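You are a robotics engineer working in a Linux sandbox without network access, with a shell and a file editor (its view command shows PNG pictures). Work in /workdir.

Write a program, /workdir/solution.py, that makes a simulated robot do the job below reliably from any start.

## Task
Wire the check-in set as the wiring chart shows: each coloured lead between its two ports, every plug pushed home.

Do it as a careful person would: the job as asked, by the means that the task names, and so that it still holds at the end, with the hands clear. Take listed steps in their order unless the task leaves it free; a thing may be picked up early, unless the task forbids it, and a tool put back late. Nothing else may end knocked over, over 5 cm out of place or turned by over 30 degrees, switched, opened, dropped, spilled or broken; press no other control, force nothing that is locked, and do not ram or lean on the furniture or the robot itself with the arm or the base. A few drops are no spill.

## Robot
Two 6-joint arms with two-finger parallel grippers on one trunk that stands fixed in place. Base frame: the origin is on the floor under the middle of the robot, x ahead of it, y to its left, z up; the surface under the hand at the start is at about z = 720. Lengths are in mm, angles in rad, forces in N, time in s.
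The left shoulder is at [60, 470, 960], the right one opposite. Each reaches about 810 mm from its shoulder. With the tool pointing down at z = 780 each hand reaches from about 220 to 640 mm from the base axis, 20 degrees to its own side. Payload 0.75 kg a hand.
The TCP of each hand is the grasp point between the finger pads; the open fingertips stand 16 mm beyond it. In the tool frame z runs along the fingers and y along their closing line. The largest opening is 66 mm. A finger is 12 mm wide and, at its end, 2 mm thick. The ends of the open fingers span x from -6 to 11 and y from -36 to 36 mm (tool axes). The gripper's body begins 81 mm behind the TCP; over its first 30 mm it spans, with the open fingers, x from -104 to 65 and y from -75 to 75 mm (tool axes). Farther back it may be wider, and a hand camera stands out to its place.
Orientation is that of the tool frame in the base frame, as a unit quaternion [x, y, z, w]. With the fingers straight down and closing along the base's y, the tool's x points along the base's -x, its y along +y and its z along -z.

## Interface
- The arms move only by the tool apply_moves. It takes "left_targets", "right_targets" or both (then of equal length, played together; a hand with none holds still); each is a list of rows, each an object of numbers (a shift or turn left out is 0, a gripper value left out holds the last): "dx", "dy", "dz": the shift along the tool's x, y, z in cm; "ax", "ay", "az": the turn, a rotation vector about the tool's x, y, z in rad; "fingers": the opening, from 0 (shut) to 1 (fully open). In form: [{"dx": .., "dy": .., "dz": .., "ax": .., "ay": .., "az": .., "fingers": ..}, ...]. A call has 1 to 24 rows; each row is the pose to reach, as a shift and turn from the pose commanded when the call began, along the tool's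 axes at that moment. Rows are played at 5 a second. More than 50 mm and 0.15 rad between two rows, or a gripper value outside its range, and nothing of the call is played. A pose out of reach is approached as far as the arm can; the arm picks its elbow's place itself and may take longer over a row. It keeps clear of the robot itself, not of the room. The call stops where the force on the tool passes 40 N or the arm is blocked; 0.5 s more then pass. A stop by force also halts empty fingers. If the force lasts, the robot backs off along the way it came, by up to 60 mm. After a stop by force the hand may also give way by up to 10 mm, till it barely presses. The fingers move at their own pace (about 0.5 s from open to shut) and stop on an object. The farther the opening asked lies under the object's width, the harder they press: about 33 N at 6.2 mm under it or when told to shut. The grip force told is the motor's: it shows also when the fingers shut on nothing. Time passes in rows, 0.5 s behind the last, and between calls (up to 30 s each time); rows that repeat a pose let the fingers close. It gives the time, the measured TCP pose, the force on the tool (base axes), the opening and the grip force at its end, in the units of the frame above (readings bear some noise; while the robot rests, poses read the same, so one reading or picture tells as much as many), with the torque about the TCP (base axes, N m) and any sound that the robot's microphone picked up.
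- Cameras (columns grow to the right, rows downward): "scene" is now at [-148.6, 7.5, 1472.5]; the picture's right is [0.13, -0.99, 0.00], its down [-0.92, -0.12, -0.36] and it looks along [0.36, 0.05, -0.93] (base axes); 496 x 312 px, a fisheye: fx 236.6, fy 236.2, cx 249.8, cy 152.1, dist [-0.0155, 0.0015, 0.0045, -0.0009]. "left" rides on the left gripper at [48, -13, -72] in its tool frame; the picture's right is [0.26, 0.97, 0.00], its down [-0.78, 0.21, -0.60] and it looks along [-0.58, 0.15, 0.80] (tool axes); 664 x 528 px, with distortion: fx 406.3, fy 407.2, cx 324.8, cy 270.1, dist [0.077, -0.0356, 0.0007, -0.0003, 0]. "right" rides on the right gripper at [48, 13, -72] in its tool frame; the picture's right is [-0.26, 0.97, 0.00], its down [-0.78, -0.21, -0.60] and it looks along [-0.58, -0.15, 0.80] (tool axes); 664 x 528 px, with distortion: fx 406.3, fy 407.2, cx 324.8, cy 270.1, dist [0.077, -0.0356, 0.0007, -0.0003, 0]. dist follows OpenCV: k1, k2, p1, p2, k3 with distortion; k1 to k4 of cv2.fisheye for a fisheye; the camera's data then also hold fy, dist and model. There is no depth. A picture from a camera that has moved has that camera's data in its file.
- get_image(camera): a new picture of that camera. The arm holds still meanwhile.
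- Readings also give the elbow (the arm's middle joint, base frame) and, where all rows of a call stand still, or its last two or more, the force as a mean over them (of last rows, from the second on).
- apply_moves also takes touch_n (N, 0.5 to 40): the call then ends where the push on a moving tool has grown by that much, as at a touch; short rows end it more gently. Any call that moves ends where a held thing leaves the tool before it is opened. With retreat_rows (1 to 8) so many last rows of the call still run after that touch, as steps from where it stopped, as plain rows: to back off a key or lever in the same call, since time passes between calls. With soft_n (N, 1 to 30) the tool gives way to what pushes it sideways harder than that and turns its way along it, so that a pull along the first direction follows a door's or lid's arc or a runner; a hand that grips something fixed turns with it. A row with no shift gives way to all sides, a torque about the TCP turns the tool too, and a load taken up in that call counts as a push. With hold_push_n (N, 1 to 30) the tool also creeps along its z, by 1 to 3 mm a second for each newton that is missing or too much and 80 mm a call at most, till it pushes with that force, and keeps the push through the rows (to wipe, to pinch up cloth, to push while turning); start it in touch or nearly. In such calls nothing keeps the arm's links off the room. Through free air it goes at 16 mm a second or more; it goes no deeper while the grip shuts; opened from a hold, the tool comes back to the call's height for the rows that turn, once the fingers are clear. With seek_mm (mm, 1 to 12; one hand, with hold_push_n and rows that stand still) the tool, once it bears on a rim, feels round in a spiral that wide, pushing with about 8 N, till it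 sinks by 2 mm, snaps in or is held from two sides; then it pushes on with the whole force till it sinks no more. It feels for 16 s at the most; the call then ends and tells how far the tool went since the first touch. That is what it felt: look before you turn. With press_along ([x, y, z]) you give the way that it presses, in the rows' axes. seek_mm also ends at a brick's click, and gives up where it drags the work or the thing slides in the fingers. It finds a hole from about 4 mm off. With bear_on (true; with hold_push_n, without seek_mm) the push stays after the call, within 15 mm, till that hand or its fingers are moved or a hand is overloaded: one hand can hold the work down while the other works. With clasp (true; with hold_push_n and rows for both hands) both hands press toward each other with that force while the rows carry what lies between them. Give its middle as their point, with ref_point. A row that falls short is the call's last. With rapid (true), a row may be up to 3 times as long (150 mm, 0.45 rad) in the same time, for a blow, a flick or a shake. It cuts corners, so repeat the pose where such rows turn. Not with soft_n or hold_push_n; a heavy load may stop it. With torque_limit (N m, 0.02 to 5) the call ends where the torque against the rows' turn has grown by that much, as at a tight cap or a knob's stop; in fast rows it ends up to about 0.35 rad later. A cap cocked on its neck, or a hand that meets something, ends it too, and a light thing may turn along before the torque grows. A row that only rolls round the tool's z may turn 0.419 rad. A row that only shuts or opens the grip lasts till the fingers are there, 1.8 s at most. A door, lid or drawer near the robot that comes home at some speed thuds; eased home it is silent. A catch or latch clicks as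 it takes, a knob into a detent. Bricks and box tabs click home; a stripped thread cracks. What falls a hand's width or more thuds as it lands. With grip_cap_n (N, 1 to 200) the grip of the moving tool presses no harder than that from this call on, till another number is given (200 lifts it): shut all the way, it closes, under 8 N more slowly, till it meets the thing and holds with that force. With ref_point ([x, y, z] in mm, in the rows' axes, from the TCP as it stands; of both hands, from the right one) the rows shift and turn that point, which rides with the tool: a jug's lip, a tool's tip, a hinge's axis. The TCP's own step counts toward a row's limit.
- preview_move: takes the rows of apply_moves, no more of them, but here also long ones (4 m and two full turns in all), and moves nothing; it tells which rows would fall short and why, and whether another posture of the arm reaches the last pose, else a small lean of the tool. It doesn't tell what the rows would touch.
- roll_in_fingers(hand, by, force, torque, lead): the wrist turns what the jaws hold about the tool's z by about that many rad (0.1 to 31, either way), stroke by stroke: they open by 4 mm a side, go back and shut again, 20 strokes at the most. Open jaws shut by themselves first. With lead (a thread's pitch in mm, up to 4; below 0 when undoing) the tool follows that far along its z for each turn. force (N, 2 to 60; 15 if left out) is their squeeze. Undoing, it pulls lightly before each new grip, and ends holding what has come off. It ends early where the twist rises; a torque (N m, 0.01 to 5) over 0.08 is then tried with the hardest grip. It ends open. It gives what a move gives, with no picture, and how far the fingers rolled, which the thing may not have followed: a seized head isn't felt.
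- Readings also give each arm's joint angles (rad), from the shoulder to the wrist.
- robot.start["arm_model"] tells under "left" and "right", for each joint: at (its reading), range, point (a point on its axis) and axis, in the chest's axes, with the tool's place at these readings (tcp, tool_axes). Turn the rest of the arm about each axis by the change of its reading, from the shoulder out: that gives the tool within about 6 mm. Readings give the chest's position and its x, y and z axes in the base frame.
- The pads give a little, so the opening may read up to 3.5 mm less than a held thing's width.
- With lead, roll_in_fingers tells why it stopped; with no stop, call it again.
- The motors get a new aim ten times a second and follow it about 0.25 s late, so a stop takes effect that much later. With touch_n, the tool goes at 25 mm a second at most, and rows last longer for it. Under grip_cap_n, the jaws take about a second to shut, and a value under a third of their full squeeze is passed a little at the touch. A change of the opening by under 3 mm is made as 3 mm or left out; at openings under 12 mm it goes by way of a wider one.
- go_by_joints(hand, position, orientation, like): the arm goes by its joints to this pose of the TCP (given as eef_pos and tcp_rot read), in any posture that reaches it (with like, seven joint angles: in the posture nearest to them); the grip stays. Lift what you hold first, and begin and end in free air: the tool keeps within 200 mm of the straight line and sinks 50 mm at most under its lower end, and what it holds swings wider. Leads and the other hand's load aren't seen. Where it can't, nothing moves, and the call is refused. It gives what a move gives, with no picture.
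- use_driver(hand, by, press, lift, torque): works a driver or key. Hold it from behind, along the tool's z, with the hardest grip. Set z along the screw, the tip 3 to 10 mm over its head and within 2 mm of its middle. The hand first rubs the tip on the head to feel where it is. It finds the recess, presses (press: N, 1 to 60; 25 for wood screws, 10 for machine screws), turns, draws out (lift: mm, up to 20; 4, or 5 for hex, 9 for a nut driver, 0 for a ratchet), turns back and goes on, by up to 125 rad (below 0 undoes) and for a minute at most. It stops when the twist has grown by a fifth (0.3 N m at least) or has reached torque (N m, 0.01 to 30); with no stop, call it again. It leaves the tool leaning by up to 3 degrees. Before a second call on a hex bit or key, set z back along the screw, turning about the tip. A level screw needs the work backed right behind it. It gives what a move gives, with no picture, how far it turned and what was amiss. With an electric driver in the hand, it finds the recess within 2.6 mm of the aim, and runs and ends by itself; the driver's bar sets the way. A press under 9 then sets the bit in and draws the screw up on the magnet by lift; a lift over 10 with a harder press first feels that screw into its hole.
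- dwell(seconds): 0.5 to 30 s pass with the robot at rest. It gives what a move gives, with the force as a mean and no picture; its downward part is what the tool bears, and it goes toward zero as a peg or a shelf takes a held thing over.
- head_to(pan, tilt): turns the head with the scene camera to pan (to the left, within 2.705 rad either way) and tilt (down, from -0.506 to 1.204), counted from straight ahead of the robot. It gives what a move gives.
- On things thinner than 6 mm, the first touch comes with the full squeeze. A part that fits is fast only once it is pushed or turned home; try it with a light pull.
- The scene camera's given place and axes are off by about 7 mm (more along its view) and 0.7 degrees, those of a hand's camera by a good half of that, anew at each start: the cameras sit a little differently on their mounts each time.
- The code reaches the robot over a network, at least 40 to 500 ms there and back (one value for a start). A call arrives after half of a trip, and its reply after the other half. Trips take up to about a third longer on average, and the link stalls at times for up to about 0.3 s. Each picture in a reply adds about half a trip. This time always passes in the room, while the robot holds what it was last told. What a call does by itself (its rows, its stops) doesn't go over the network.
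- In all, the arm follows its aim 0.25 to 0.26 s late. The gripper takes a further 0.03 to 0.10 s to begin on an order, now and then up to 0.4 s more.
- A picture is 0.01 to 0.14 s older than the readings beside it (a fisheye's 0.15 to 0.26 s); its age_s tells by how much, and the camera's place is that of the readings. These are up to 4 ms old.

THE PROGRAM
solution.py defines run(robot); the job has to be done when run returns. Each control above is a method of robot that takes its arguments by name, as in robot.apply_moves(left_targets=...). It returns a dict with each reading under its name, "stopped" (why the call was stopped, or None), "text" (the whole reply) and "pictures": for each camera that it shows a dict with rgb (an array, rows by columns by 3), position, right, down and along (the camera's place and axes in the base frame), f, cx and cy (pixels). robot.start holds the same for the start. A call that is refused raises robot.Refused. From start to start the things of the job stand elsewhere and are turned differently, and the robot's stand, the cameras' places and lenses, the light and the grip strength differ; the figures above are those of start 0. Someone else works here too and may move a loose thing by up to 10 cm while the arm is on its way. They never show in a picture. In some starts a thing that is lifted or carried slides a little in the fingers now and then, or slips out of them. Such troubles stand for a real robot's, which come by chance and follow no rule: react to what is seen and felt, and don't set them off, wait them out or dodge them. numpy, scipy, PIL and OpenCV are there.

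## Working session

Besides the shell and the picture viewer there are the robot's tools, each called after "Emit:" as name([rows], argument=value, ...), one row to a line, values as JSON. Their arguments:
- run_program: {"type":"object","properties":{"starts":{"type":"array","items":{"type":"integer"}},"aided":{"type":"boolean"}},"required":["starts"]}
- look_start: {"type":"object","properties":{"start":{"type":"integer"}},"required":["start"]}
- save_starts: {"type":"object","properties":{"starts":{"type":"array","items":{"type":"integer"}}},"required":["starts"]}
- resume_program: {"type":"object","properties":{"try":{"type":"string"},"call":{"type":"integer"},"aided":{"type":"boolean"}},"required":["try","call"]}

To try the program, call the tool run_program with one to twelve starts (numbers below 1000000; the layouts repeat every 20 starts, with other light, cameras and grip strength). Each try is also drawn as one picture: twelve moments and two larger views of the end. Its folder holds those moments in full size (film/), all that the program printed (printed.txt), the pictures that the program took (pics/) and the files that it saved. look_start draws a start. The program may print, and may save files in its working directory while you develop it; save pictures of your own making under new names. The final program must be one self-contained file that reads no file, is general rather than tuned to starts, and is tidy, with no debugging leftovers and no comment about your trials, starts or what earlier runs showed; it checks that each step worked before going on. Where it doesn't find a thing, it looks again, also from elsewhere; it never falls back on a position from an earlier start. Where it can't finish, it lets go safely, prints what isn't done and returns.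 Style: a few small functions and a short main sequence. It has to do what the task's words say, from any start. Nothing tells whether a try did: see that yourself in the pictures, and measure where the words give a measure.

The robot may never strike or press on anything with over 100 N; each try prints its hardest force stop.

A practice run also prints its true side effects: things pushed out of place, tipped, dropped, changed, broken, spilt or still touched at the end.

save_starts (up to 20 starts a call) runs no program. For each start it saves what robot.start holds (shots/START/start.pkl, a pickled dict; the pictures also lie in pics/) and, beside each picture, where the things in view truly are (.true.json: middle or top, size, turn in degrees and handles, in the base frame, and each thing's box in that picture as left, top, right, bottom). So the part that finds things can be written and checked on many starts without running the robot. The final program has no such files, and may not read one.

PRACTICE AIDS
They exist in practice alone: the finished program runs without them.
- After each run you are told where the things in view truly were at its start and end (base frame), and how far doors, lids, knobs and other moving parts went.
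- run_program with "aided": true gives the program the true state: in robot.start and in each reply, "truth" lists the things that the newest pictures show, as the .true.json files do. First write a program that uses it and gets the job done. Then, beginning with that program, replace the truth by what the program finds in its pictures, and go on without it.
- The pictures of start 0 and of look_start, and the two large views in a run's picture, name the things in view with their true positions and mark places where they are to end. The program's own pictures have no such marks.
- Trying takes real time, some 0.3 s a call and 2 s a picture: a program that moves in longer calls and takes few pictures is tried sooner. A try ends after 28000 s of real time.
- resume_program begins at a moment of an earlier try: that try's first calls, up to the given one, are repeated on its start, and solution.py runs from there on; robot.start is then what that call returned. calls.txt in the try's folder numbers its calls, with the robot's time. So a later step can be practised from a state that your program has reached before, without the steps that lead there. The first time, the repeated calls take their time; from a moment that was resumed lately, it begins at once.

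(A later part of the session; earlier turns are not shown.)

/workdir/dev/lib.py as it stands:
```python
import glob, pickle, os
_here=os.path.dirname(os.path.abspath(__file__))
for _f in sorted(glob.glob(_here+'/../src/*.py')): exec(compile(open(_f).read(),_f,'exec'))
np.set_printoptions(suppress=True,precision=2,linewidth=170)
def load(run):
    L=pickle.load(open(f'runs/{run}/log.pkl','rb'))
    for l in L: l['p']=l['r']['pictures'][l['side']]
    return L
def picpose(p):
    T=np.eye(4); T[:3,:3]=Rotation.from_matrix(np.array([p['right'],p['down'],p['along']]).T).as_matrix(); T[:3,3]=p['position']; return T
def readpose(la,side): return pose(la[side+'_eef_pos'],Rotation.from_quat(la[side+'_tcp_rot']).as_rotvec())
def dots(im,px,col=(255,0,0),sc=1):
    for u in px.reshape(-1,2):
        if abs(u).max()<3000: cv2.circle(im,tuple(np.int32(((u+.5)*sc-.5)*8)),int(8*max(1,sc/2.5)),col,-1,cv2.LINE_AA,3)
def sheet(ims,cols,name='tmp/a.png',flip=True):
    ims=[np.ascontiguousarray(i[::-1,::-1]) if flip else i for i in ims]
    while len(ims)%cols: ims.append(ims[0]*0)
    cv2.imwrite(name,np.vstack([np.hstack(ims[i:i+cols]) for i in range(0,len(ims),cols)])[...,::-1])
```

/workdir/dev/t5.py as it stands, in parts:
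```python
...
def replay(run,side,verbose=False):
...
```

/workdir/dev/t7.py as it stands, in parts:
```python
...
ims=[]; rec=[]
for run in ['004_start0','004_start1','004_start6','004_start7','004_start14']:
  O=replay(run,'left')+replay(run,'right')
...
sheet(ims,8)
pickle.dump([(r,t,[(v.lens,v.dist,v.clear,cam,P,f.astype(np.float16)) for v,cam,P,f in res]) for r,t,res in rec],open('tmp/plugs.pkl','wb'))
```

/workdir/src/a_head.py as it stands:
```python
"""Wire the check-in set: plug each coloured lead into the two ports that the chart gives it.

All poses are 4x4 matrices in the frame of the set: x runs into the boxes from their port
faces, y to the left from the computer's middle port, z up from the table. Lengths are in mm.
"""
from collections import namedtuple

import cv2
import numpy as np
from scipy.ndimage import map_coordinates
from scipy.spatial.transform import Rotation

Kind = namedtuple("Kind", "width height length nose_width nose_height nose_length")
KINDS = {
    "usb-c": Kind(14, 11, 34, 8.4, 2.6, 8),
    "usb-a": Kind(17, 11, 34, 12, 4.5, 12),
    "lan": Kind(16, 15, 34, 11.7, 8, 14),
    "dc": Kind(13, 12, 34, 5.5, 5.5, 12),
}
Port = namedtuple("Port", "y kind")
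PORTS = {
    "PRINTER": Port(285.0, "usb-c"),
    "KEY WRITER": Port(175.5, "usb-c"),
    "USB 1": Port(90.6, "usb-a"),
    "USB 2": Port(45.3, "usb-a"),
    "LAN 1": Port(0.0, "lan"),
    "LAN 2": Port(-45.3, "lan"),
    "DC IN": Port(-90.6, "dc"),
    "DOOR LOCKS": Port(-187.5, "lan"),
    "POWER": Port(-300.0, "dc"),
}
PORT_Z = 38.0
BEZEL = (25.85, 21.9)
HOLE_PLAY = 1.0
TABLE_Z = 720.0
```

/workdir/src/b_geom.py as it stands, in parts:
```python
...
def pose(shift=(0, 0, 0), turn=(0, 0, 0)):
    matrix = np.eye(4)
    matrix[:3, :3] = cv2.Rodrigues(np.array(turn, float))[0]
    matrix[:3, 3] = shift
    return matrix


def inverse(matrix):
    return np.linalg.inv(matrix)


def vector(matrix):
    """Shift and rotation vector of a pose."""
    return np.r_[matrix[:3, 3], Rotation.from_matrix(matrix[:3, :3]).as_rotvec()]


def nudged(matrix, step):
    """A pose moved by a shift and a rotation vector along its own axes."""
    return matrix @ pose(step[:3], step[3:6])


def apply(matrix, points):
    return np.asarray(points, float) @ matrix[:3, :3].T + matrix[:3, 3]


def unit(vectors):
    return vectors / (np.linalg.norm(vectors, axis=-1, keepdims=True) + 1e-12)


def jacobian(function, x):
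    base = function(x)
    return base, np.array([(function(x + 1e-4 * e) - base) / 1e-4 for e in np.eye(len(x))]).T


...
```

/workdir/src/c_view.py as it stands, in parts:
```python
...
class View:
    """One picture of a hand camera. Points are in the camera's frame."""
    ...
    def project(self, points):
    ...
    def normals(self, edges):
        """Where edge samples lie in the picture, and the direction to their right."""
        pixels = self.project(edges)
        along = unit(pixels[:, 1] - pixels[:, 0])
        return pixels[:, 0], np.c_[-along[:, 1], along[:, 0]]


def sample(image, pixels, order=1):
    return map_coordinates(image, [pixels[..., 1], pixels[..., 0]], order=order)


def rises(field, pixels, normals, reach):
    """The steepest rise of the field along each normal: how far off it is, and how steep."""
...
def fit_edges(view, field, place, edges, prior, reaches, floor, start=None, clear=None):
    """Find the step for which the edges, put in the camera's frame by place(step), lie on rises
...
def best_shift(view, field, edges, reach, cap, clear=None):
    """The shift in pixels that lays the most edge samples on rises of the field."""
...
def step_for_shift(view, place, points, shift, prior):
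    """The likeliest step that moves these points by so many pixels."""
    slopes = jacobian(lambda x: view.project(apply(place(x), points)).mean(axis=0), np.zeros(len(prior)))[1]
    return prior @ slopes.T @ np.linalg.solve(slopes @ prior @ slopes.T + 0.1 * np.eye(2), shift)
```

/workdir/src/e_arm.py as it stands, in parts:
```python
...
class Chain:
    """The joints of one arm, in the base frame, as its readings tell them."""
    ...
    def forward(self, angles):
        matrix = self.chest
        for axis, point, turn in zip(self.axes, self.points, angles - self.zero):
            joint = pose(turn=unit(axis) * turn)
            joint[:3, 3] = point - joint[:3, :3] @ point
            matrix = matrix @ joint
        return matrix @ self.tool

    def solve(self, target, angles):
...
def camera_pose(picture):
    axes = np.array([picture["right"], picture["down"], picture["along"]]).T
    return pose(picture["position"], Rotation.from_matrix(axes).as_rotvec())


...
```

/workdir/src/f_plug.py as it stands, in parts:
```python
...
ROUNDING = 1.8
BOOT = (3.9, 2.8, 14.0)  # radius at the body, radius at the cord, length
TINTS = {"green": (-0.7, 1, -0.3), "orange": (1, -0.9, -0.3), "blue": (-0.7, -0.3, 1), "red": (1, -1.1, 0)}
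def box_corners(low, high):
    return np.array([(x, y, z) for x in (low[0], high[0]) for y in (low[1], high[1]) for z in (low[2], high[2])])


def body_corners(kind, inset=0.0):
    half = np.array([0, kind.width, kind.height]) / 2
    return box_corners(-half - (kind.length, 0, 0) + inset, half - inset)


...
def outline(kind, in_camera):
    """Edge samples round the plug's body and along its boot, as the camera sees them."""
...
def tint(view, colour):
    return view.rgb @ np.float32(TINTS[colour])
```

View /workdir/tmp/a.png

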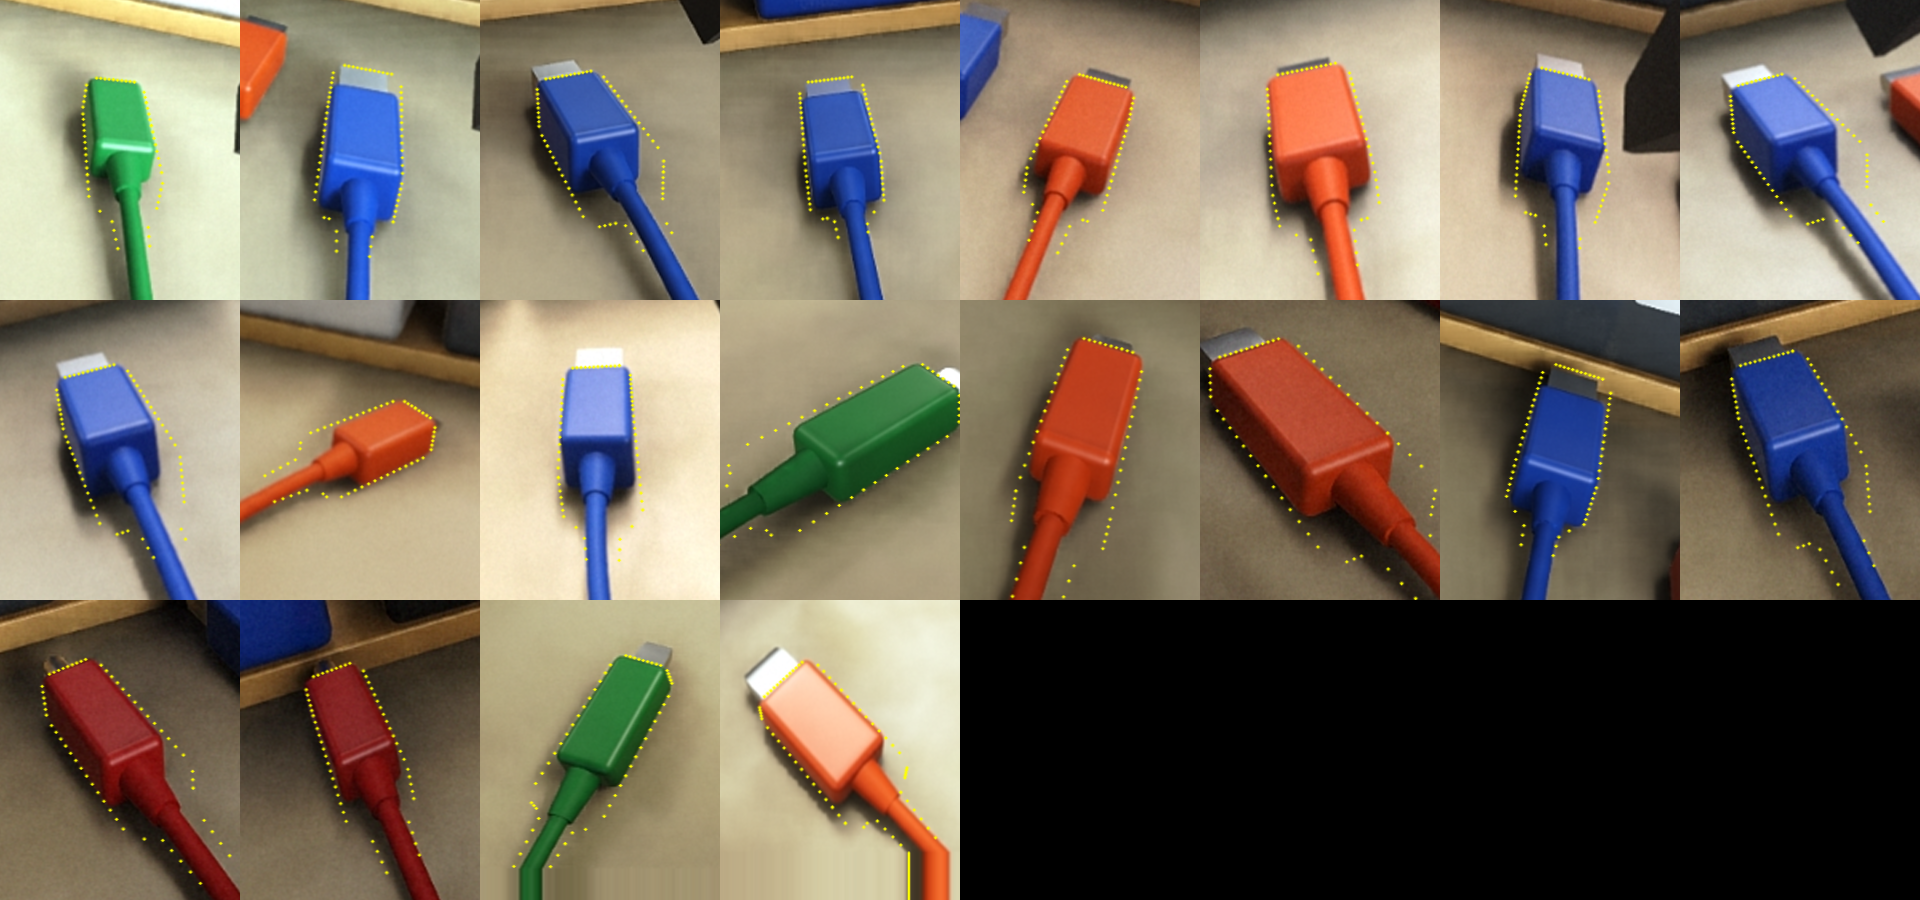

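View /workdir/start0/pics/000_scene.png

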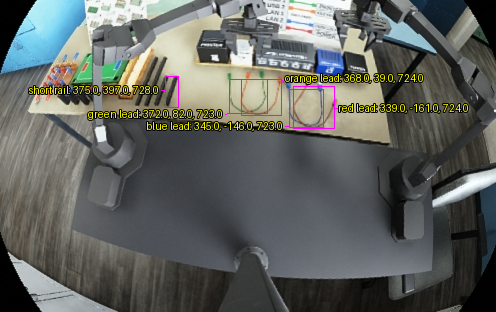

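```bash
cd /workdir && cat > dev/t8.py <<'EOF'
import sys; sys.path.insert(0,'dev')
import lib
from t5 import *
from scipy.optimize import least_squares
KW={14:'usb-c',17:'usb-a',16:'lan',13:'dc'}
G=vars(lib)
data=[]
for run in ['004_start0','004_start1','004_start6','004_start7','004_start14']:
  O=replay(run,'left')+replay(run,'right')
  TT={}
  for o in O:
    for t in o[0]['r']['truth']:
      if 'plug' in t['name']: TT[tuple(t['centre'])]=t
  bx,by={'004_start0':(524,-58),'004_start1':(528,-98),'004_start6':(531,-100),'004_start7':(475,-53),'004_start14':(472,-52)}[run]
  for t in TT.values():
    kn=KW[int(t['size'][0])]; col=t['name'].split()[0]
    for l,v,cam,n,q,T in O:
        if n<40: continue
        k0=KINDS[kn]._replace(length=25)
        P0=pose(np.array(t['centre'])-[bx,by,720],(0,0,np.radians(t['yaw']+90)))@pose((t['size'][2]/2-k0.nose_length,0,0)); P0[2,3]=k0.height/2
        c=inverse(cam)@P0; px=v.project(apply(c,body_corners(k0,-3)))
        if not (50<c[2,3]<260) or sample(v.clear,px,0).min()==0: continue
        data.append((run,t,kn,col,l['p']['rgb'],v.lens,v.dist,v.clear,cam,P0))
  del O
pickle.dump(data,open('tmp/plugs.pkl','wb')); print(len(data))
EOF
python3 dev/t8.py && cat > dev/t9.py <<'EOF'
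import sys; sys.path.insert(0,'dev')
import lib
from lib import *
data=pickle.load(open('tmp/plugs.pkl','rb'))
lib.BOOT=(3.6,2.6,10.)
def mk(d):
    run,t,kn,col,rgb,lens,dist,clear,cam,P0=d
    v=View(dict(rgb=rgb,f=lens[0,0],fy=lens[1,1],cx=lens[0,2],cy=lens[1,2],dist=dist)); v.clear=clear
    return v
def fitp(v,kind,c,f):
    prior=np.diag(np.r_[8,8,.2,.01,.01,.05]**2); place=lambda x: nudged(c,x)
    E=outline(kind,c); sh=best_shift(v,f,apply(c,E),45,8)
    return fit_edges(v,f,place,lambda m:outline(kind,m),prior,(10,6,4,2),3,step_for_shift(v,place,E[:,0],sh,prior))
if __name__=='__main__':
  for kn in KINDS:
    D=[d for d in data if d[2]==kn]; print(kn,len(D))
    for L in (22,23,24,25,26,27,28):
        m=[]
        for d in D:
            v=mk(d); fit=fitp(v,KINDS[kn]._replace(length=L),inverse(d[8])@d[9],tint(v,d[3])); m.append(fit.matched.mean())
        print(L,np.mean(m).round(2),np.median(m).round(2))
EOF
time python3 dev/t9.py
```

```text
129
usb-c 25
22 0.57 0.61
23 0.62 0.62
24 0.66 0.66
25 0.67 0.67
26 0.59 0.63
27 0.53 0.55
28 0.5 0.54
usb-a 30
22 0.53 0.53
23 0.56 0.55
24 0.56 0.57
25 0.62 0.65
26 0.67 0.7
27 0.65 0.69
28 0.54 0.58
lan 44
22 0.53 0.52
23 0.55 0.56
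24 0.6 0.58
25 0.55 0.53
26 0.45 0.46
27 0.41 0.4
28 0.39 0.39
dc 30
22 0.57 0.59
23 0.58 0.59
24 0.61 0.64
25 0.66 0.67
26 0.71 0.71
27 0.69 0.71
28 0.62 0.65
real	0m21.304s
user	0m19.177s
sys	0m2.312s
```

```bash
cd /workdir && cat > dev/t10.py <<'EOF'
import sys; sys.path.insert(0,'dev')
from t9 import *
L0={'usb-c':24.5,'usb-a':26,'lan':24,'dc':26}
ims=[]
for kn in KINDS:
    D=[d for d in data if d[2]==kn]; k=KINDS[kn]._replace(length=L0[kn])
    S=[]
    for d in D:
        v=mk(d); f=tint(v,d[3]); c=inverse(d[8])@d[9]; fit=fitp(v,k,c,f)
        if fit.matched.mean()>.55: S.append([v,f,nudged(c,fit.step),d])
    p=np.array([k.width,k.height,k.length,1.8,3.6,2.6,0.0])
    def mkk(p):
        lib.ROUNDING=p[3]; lib.BOOT=(p[4],p[5],9.); return k._replace(width=p[0],height=p[1],length=p[2])
    for it in range(6):
        H=np.diag(1/np.r_[1,1,1,.5,.5,.5,.5]**2); g=np.zeros(7)
        for s in S:
            v,f,c,d=s
            E=outline(mkk(p),c); px,nr=v.normals(apply(c,E)); off,st=rises(f,px,nr,3); found=px+off[:,None]*nr
            def mis(x):
                cc=nudged(c,np.r_[x[7:9],0,0,0,x[9]]); E2=outline(mkk(p+x[:7]),cc)
                if len(E2)!=len(E): raise ValueError
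                return ((v.project(apply(cc,E2[:,0]))-found)*nr).sum(1)-(p[6]+x[6])
            try: r,J=jacobian(mis,np.zeros(10))
            except ValueError: continue
            w=(st>3)/(1+(r/.7)**2); A=(J.T*w)@J; b=J.T@(w*r); Ai=np.linalg.inv(A[7:,7:]+1e-6*np.eye(3))
            H+=A[:7,:7]-A[:7,7:]@Ai@A[7:,:7]; g+=b[:7]-A[:7,7:]@Ai@b[7:]
            x=-Ai@b[7:]; s[2]=nudged(c,np.r_[x[:2],0,0,0,x[2]])
        p-=np.linalg.solve(H,g)
    print(kn,len(S),p,np.sqrt(np.diag(np.linalg.inv(H))))
    kk=mkk(p)
    # offset of the front face from the truth centre
    X=np.array([vector(inverse(s[3][9])@s[3][8]@s[2]) for s in S]); print('  front-truth',np.median(X[:,0])+S[0][3][1]['size'][2]/2-k.nose_length, X[:,0].std(), np.median(X[:,1]), X[:,1].std())
    S.sort(key=lambda s:-abs(unit(s[2][:3,3])@s[2][:3,0])*0+s[2][2,3]+150*abs(unit(s[2][:3,3])@s[2][:3,0]))
    for v,f,c,d in S[:5]:
        u=v.project(c[:3,:3]@[-10,0,0]+c[:3,3]); sc=c[2,3]/55; im=cv2.resize(d[4],None,fx=sc,fy=sc,interpolation=cv2.INTER_CUBIC)
        dots(im,v.project(apply(c,outline(kk,c)[:,0])),(255,255,0),sc)
        hw=np.array([0,k.nose_width,k.nose_height])/2
        dots(im,v.project(apply(c,box_corners(-hw,hw+(k.nose_length,0,0)))),(255,0,255),sc)
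        ims.append(cv2.getRectSubPix(im,(380,380),tuple(u*sc)))
sheet(ims,5)
EOF
time python3 dev/t10.py
```

```text
usb-c 22 [13.75 10.89 25.28  2.17  3.93  2.71 -0.21] [0.18 0.25 0.2  0.23 0.12 0.1  0.17]
  front-truth 7.441645721238217 3.2600354457428633 -2.145552031063282 3.0655260147020384
usb-a 27 [16.13 10.34 26.48  1.53  3.78  2.59  0.18] [0.14 0.2  0.18 0.22 0.12 0.08 0.12]
  front-truth 7.687546211114238 3.6032613057732092 0.00624180897666804 4.413684526009607
lan 18 [15.33 14.72 24.77  1.88  3.9   2.63  0.02] [0.22 0.33 0.25 0.24 0.18 0.14 0.24]
  front-truth 3.8504735078270045 2.2369213504915257 -1.352799631118812 2.8903557189636615
dc 29 [12.28 11.62 26.73  1.66  3.81  2.58  0.06] [0.18 0.26 0.21 0.22 0.12 0.09 0.18]
  front-truth 8.789824259660548 2.4414016380932844 0.041218703241256094 4.725044467670102
real	0m9.615s
user	0m9.450s
sys	0m0.393s
```

View /workdir/tmp/a.png

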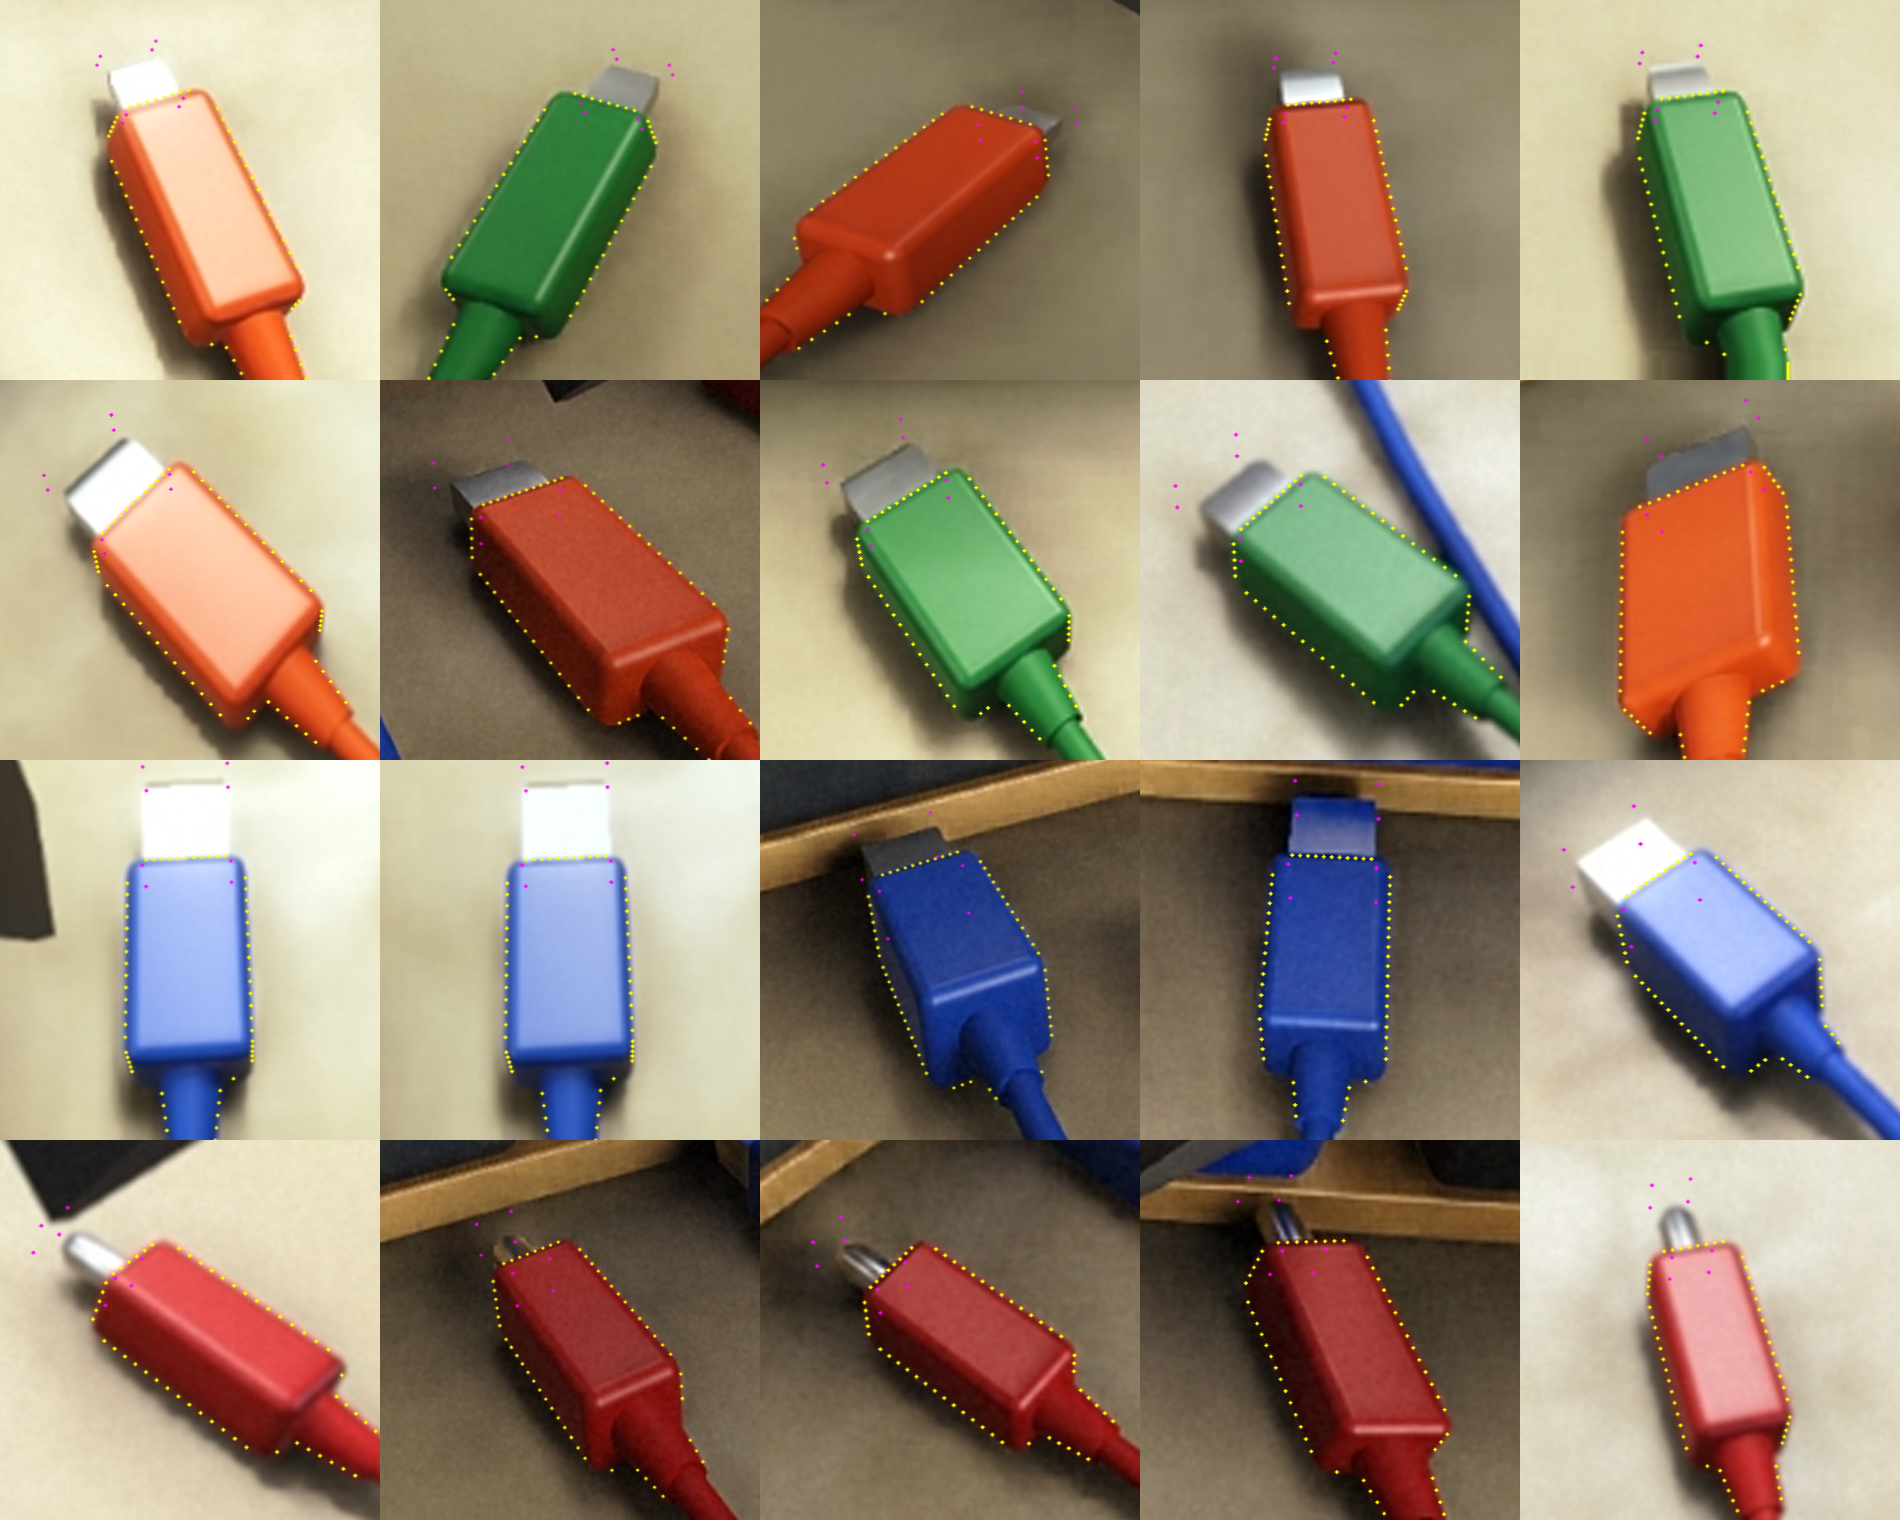

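```bash
cd /workdir && cat dev/hys.py; cat > dev/kp.py <<'EOF'
import sys; sys.path.insert(0,'dev')
from lib import *
for s in (0,1):
    T=pickle.load(open(f'runs/005_start{s}/T.pkl','rb')); st=pickle.load(open(f'shots/{s}/start.pkl','rb'))
    for side in ('left','right'):
        ch=Chain(st,side); X=[];Y=[]
        for sd,ax,k,cp,cR,la in T:
            if sd!=side: continue
            q=np.array(la[side+'_joint angles'])[ch.used]; C=np.eye(4); C[:3,:3]=cR; C[:3,3]=cp
            qc=ch.solve(C,q); R=ch.forward(q)
            def f(a):
                M=ch.forward(a); return np.r_[M[:3,3]/1000, Rotation.from_matrix(M[:3,:3]@R[:3,:3].T).as_rotvec()]
            J=jacobian(f,q)[1]; tau=J.T@np.r_[la[side+'_contact_force'],la[side+'_torque']]
            X.append(qc-q);Y.append(tau)
        X=np.array(X);Y=np.array(Y)
        print(s,side,q)
        for j in range(6):
            a=np.polyfit(X[:,j],Y[:,j],1); print('  J',j+1,a.round(2),'r',np.corrcoef(X[:,j],Y[:,j])[0,1].round(2),'lag',(X[:,j].min()*1e3).round(1),(X[:,j].max()*1e3).round(1),'tau',Y[:,j].min().round(2),Y[:,j].max().round(2))
print(J); print(st['arm_model']['right']); print({k:v for k,v in la.items() if k not in('pictures',)})
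EOF
python3 dev/kp.py
```

```text
import sys; sys.path.insert(0,'dev')
from det0 import *
np.set_printoptions(suppress=True,precision=1,linewidth=170)
IDX=[0,1,3,4,5,6]
def joints(m,q):
    R=np.eye(3); t=np.array([0,0,960.]); out=[]
    for k in IDX:
        a=R@m['axis'][k]; p=R@m['point'][k]+t; out.append((a,p))
        Q=Rot.from_rotvec(a*(q[k]-m['at'][k])).as_matrix(); R=Q@R; t=Q@(t-p)+p
    return out,R@m['tcp']+t,R@np.array(m['tool_axes']).T
s=int(sys.argv[1])
T=pickle.load(open(f'runs/005_start{s}/T.pkl','rb')); st=pickle.load(open(f'shots/{s}/start.pkl','rb'))
q0=None
for i,(side,ax,k,cp,cR,la) in enumerate(T):
    if side!=sys.argv[2] or ax>=int(sys.argv[3]): continue
    q=np.array(la[side+'_joint angles']); J,_,_=joints(st['arm_model'][side],q)
    p=np.array(la[side+'_eef_pos']); R=Rot.from_quat(la[side+'_tcp_rot']).as_matrix()
    Jm=np.array([np.r_[np.cross(a,p-o),a] for a,o in J]).T
    lag=np.linalg.solve(Jm,np.r_[cp-p,Rot.from_matrix(cR@R.T).as_rotvec()])
    if q0 is None: q0=q
    F=np.r_[la[side+'_contact_force'],np.array(la[side+'_torque'])*1000]
    print(ax,f'{k:2d}',p-cp,'q',((q-q0)[IDX]*1000).round().astype(int),'lag',(lag*1000).round().astype(int),'tau',np.array2string(Jm.T@F/1000,precision=2))
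0 left [ 1.02  0.85  1.22 -0.47  0.9   1.28]
  J 1 [-59.06   0.08] r -0.3 lag -7.5 7.4 tau -1.85 2.07
  J 2 [-14.68   0.15] r -0.14 lag -27.6 10.1 tau -1.98 2.81
  J 3 [-294.82    1.63] r -0.91 lag -9.5 19.8 tau -3.79 4.15
  J 4 [29.29  0.09] r 0.31 lag -10.6 6.4 tau -0.46 0.52
  J 5 [169.45   0.52] r 0.34 lag -14.2 5.4 tau -3.03 2.91
  J 6 [-8.35  0.01] r -0.69 lag -10.4 11.7 tau -0.15 0.14
0 right [ 0.78  0.48  1.95 -0.69  0.5   1.36]
  J 1 [-59.11   0.07] r -0.59 lag -7.6 10.0 tau -1.04 1.29
  J 2 [-55.34   0.33] r -0.47 lag -18.5 10.7 tau -1.31 2.86
  J 3 [-249.11    0.88] r -0.91 lag -10.9 15.6 tau -3.24 3.21
  J 4 [8.17 0.07] r 0.22 lag -15.3 16.3 tau -0.38 0.46
  J 5 [68.77  0.14] r 0.31 lag -11.8 8.2 tau -1.56 1.55
  J 6 [-2.61  0.02] r -0.31 lag -17.3 20.2 tau -0.14 0.22
1 left [ 1.02  0.85  1.22 -0.48  0.9   1.29]
  J 1 [-44.75   0.12] r -0.23 lag -6.0 8.7 tau -1.65 1.65
  J 2 [-7.12  0.36] r -0.07 lag -27.0 12.0 tau -1.8 2.87
  J 3 [-266.68    1.16] r -0.83 lag -13.0 18.6 tau -3.69 4.2
  J 4 [35.14  0.17] r 0.44 lag -10.6 6.4 tau -0.42 0.57
  J 5 [126.12   0.4 ] r 0.3 lag -12.9 5.6 tau -2.85 2.88
  J 6 [-8.34  0.02] r -0.69 lag -11.4 12.6 tau -0.14 0.13
1 right [ 0.78  0.48  1.95 -0.69  0.49  1.36]
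  J 1 [-79.65   0.21] r -0.71 lag -6.9 9.3 tau -0.89 1.32
  J 2 [-67.23   0.21] r -0.59 lag -19.9 10.9 tau -1.45 2.93
  J 3 [-227.83    0.8 ] r -0.88 lag -11.8 17.1 tau -2.53 3.16
  J 4 [11.08  0.05] r 0.31 lag -12.7 18.8 tau -0.33 0.4
  J 5 [73.41  0.29] r 0.38 lag -14.2 6.8 tau -1.45 1.44
  J 6 [-2.63  0.01] r -0.31 lag -18.3 18.6 tau -0.19 0.18
[[-0.27 -0.12 -0.29 -0.08 -0.04  0.  ]
 [ 0.36 -0.12 -0.29  0.02 -0.2  -0.  ]
 [ 0.   -0.45 -0.26 -0.04 -0.02  0.  ]
 [ 0.   -0.7  -0.7   0.47 -0.88  0.43]
 [ 0.    0.71  0.71  0.46  0.21 -0.  ]
 [ 1.   -0.    0.   -0.76 -0.42 -0.9 ]]
{'at': [0.56269, -0.00401, 0.0, 1.80013, -0.00035, 1.36485, 0.5599], 'range': [[-3.05433, 3.05433], [-1.81514, 1.22173], [0.0, 0.0], [0.03491, 3.10669], [-3.05433, 3.05433], [-1.8326, 2.19911], [-3.05433, 3.05433]], 'point': [[60.0, -470.0, -48.1], [60.0, -470.0, 0.0], [60.0, -470.0, 0.0], [109.3, -438.9, 300.2], [274.2, -334.9, 255.6], [356.7, -282.9, 233.2], [355.0, -284.0, 128.5]], 'axis': [[0.0, 0.0, 1.0], [-0.5335, 0.8458, 0.0], [0.0, 0.0, 0.0], [-0.5335, 0.8458, 0.0], [0.8244, 0.52, -0.2234], [-0.5336, 0.8457, -0.0003], [-0.0161, -0.0106, -0.9998]], 'slides': [False, False, False, False, False, False, False], 'tcp': [353.5, -285.0, 33.5], 'tool_axes': [[-0.9999, -0.0021, 0.0153], [-0.0022, 0.9999, -0.0105], [-0.0153, -0.0106, -0.9998]]}
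{'stopped': None, 'text': "time_s: 164.9\nleft_eef_pos: [349.6, 298.4, 999.6]\nleft_tcp_rot: [-0.002, 1.0, -0.006, -0.002]\nleft_contact_force: [1.8, -1.1, -0.6]\nleft_torque: [0.0, -0.05, 0.01]\nleft_width: 66.0\nleft_gripper_force: 0.0\nleft_joint angles: [0.527, -0.056, 0.0, 1.84, 0.012, 1.354, 0.529]\nleft_elbow: [97.0, 448.2, 1263.1]\nright_eef_pos: [422.1, -199.3, 790.3]\nright_tcp_rot: [0.004, 0.976, -0.002, 0.219]\nright_contact_force: [3.1, 4.3, -1.3]\nright_torque: [-0.13, 0.05, -0.1]\nright_width: 66.0\nright_gripper_force: 0.1\nright_joint angles: [0.777, 0.483, 0.0, 1.946, -0.695, 0.492, 1.365]\nright_elbow: [197.0, -334.6, 1197.9]\nright joints allow a turn about the tool's z of: [1.571, -4.363]\nchest position: [0.1, 0.0, 960.1]\nchest axes: [[1.0, 0.0, 0.0], [0.0, 1.0, 0.0], [0.0, 0.0, 1.0]]\nhead pan, tilt: [0.209, 0.881]", 'time_s': 164.9, 'left_eef_pos': [349.6, 298.4, 999.6], 'left_tcp_rot': [-0.002, 1.0, -0.006, -0.002], 'left_contact_force': [1.8, -1.1, -0.6], 'left_torque': [0.0, -0.05, 0.01], 'left_width': 66.0, 'left_gripper_force': 0.0, 'left_joint angles': [0.527, -0.056, 0.0, 1.84, 0.012, 1.354, 0.529], 'left_elbow': [97.0, 448.2, 1263.1], 'right_eef_pos': [422.1, -199.3, 790.3], 'right_tcp_rot': [0.004, 0.976, -0.002, 0.219], 'right_contact_force': [3.1, 4.3, -1.3], 'right_torque': [-0.13, 0.05, -0.1], 'right_width': 66.0, 'right_gripper_force': 0.1, 'right_joint angles': [0.777, 0.483, 0.0, 1.946, -0.695, 0.492, 1.365], 'right_elbow': [197.0, -334.6, 1197.9], "right joints allow a turn about the tool's z of": [1.571, -4.363], 'chest position': [0.1, 0.0, 960.1], 'chest axes': [[1.0, 0.0, 0.0], [0.0, 1.0, 0.0], [0.0, 0.0, 1.0]], 'head pan, tilt': [0.209, 0.881]}
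```

```bash
cd /workdir && python3 - <<'EOF'
import re
s=open('src/a_head.py').read()
s=s.replace('Kind(14, 11, 34, 8.4, 2.6, 8)','Kind(13.8, 10.8, 25.2, 8.4, 2.6, 6.0)').replace('Kind(17, 11, 34, 12, 4.5, 12)','Kind(16.4, 10.7, 26.6, 12.0, 4.5, 8.0)').replace('Kind(16, 15, 34, 11.7, 8, 14)','Kind(15.5, 14.8, 24.8, 11.7, 8.0, 11.5)').replace('Kind(13, 12, 34, 5.5, 5.5, 12)','Kind(12.5, 11.7, 26.7, 5.5, 5.5, 8.5)')
open('src/a_head.py','w').write(s)
s=open('src/f_plug.py').read()
s=s.replace('BOOT = (3.9, 2.8, 14.0)','BOOT = (3.85, 2.6, 9.0)')
open('src/f_plug.py','w').write(s)
EOF
cat > dev/fk.py <<'EOF'
import sys; sys.path.insert(0,'dev')
from lib import *
for run in ('004_start0','004_start7'):
    L=load(run); st=pickle.load(open(f'shots/{run.split("start")[1]}/start.pkl','rb'))
    for side in ('left','right'):
        ch=Chain(st,side); given=inverse(ch.forward(ch.zero))@camera_pose(st['pictures'][side]); E=[];Q=[]
        for l in L:
            if l['side']!=side: continue
            q=np.array(l['last'][side+'_joint angles'])[ch.used]
            E.append(ch.forward(q)[:3,3]-l['last'][side+'_eef_pos']); Q.append(ch.solve(camera_pose(l['p'])@inverse(given),q)-q)
        print(run,side,np.mean(E,0),np.std(E,0),np.mean(Q,0)*1e3,np.std(Q,0)*1e3)
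print({k:v for k,v in l['p'].items() if k!='rgb'}); print(l['r']['truth'][:3])
EOF
python3 dev/fk.py; cat runs/004_start0/calls.txt | head -20
```

```text
004_start0 left [ 0.29 -0.1   0.01] [0.18 0.32 0.29] [ 0.4  -0.95  1.2   0.11 -0.39  0.51] [0.57 0.89 1.29 0.57 0.95 0.76]
004_start0 right [ 0.22 -0.1   0.11] [0.24 0.2  0.23] [ 0.39 -0.02  0.23  0.58  0.08 -0.84] [0.78 0.79 0.59 1.5  0.6  1.51]
004_start7 left [ 0.1   0.07 -0.27] [0.27 0.24 0.32] [ 0.68  0.27 -0.94 -0.02  0.74  0.1 ] [0.53 0.64 0.71 0.58 0.77 0.94]
004_start7 right [-0.04  0.08 -0.03] [0.29 0.24 0.27] [ 0.18  1.05 -0.44 -0.4  -0.03  1.25] [0.74 1.06 1.39 2.05 1.05 2.14]
{'position': array([ 312.9, -186.3,  898.7]), 'right': array([ 0.25,  0.97, -0.01]), 'down': array([ 0.78, -0.2 ,  0.59]), 'along': array([ 0.57, -0.16, -0.81]), 'f': 406.3, 'cx': 324.8, 'cy': 270.1, 'fy': 407.2, 'dist': array([ 0.08, -0.04,  0.  , -0.  ,  0.  ]), 'model': 'radial', 'age_s': 0.047}
[{'name': 'green lead', 'centre': [287.0, 283.0, 723.0], 'corners': [[391.0, 327.0, 725.0], [256.0, 340.0, 722.0], [234.0, 247.0, 722.0], [360.0, 199.0, 725.0]], 'top_z': 726.0}, {'name': 'green plug', 'centre': [409.0, 323.0, 725.0], 'size': [14.0, 11.0, 42.0], 'yaw': -103.0, 'tilt': 90, 'foot_top_z': [720.0, 731.0]}, {'name': 'green plug', 'centre': [380.0, 194.0, 725.0], 'size': [17.0, 11.0, 46.0], 'yaw': -103.0, 'tilt': 90, 'foot_top_z': [720.0, 731.0]}]
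1 2.0 s apply_moves
2 4.8 s apply_moves
3 4.9 s get_image
4 6.5 s apply_moves
5 6.6 s get_image
6 8.3 s apply_moves
7 8.4 s get_image
8 10.0 s apply_moves
9 10.1 s get_image
10 11.8 s apply_moves
11 11.8 s get_image
12 13.7 s apply_moves
13 13.8 s get_image
14 15.4 s apply_moves
15 15.5 s get_image
16 17.2 s apply_moves
17 17.3 s get_image
18 18.9 s apply_moves
19 19.0 s get_image
20 20.7 s apply_moves
```

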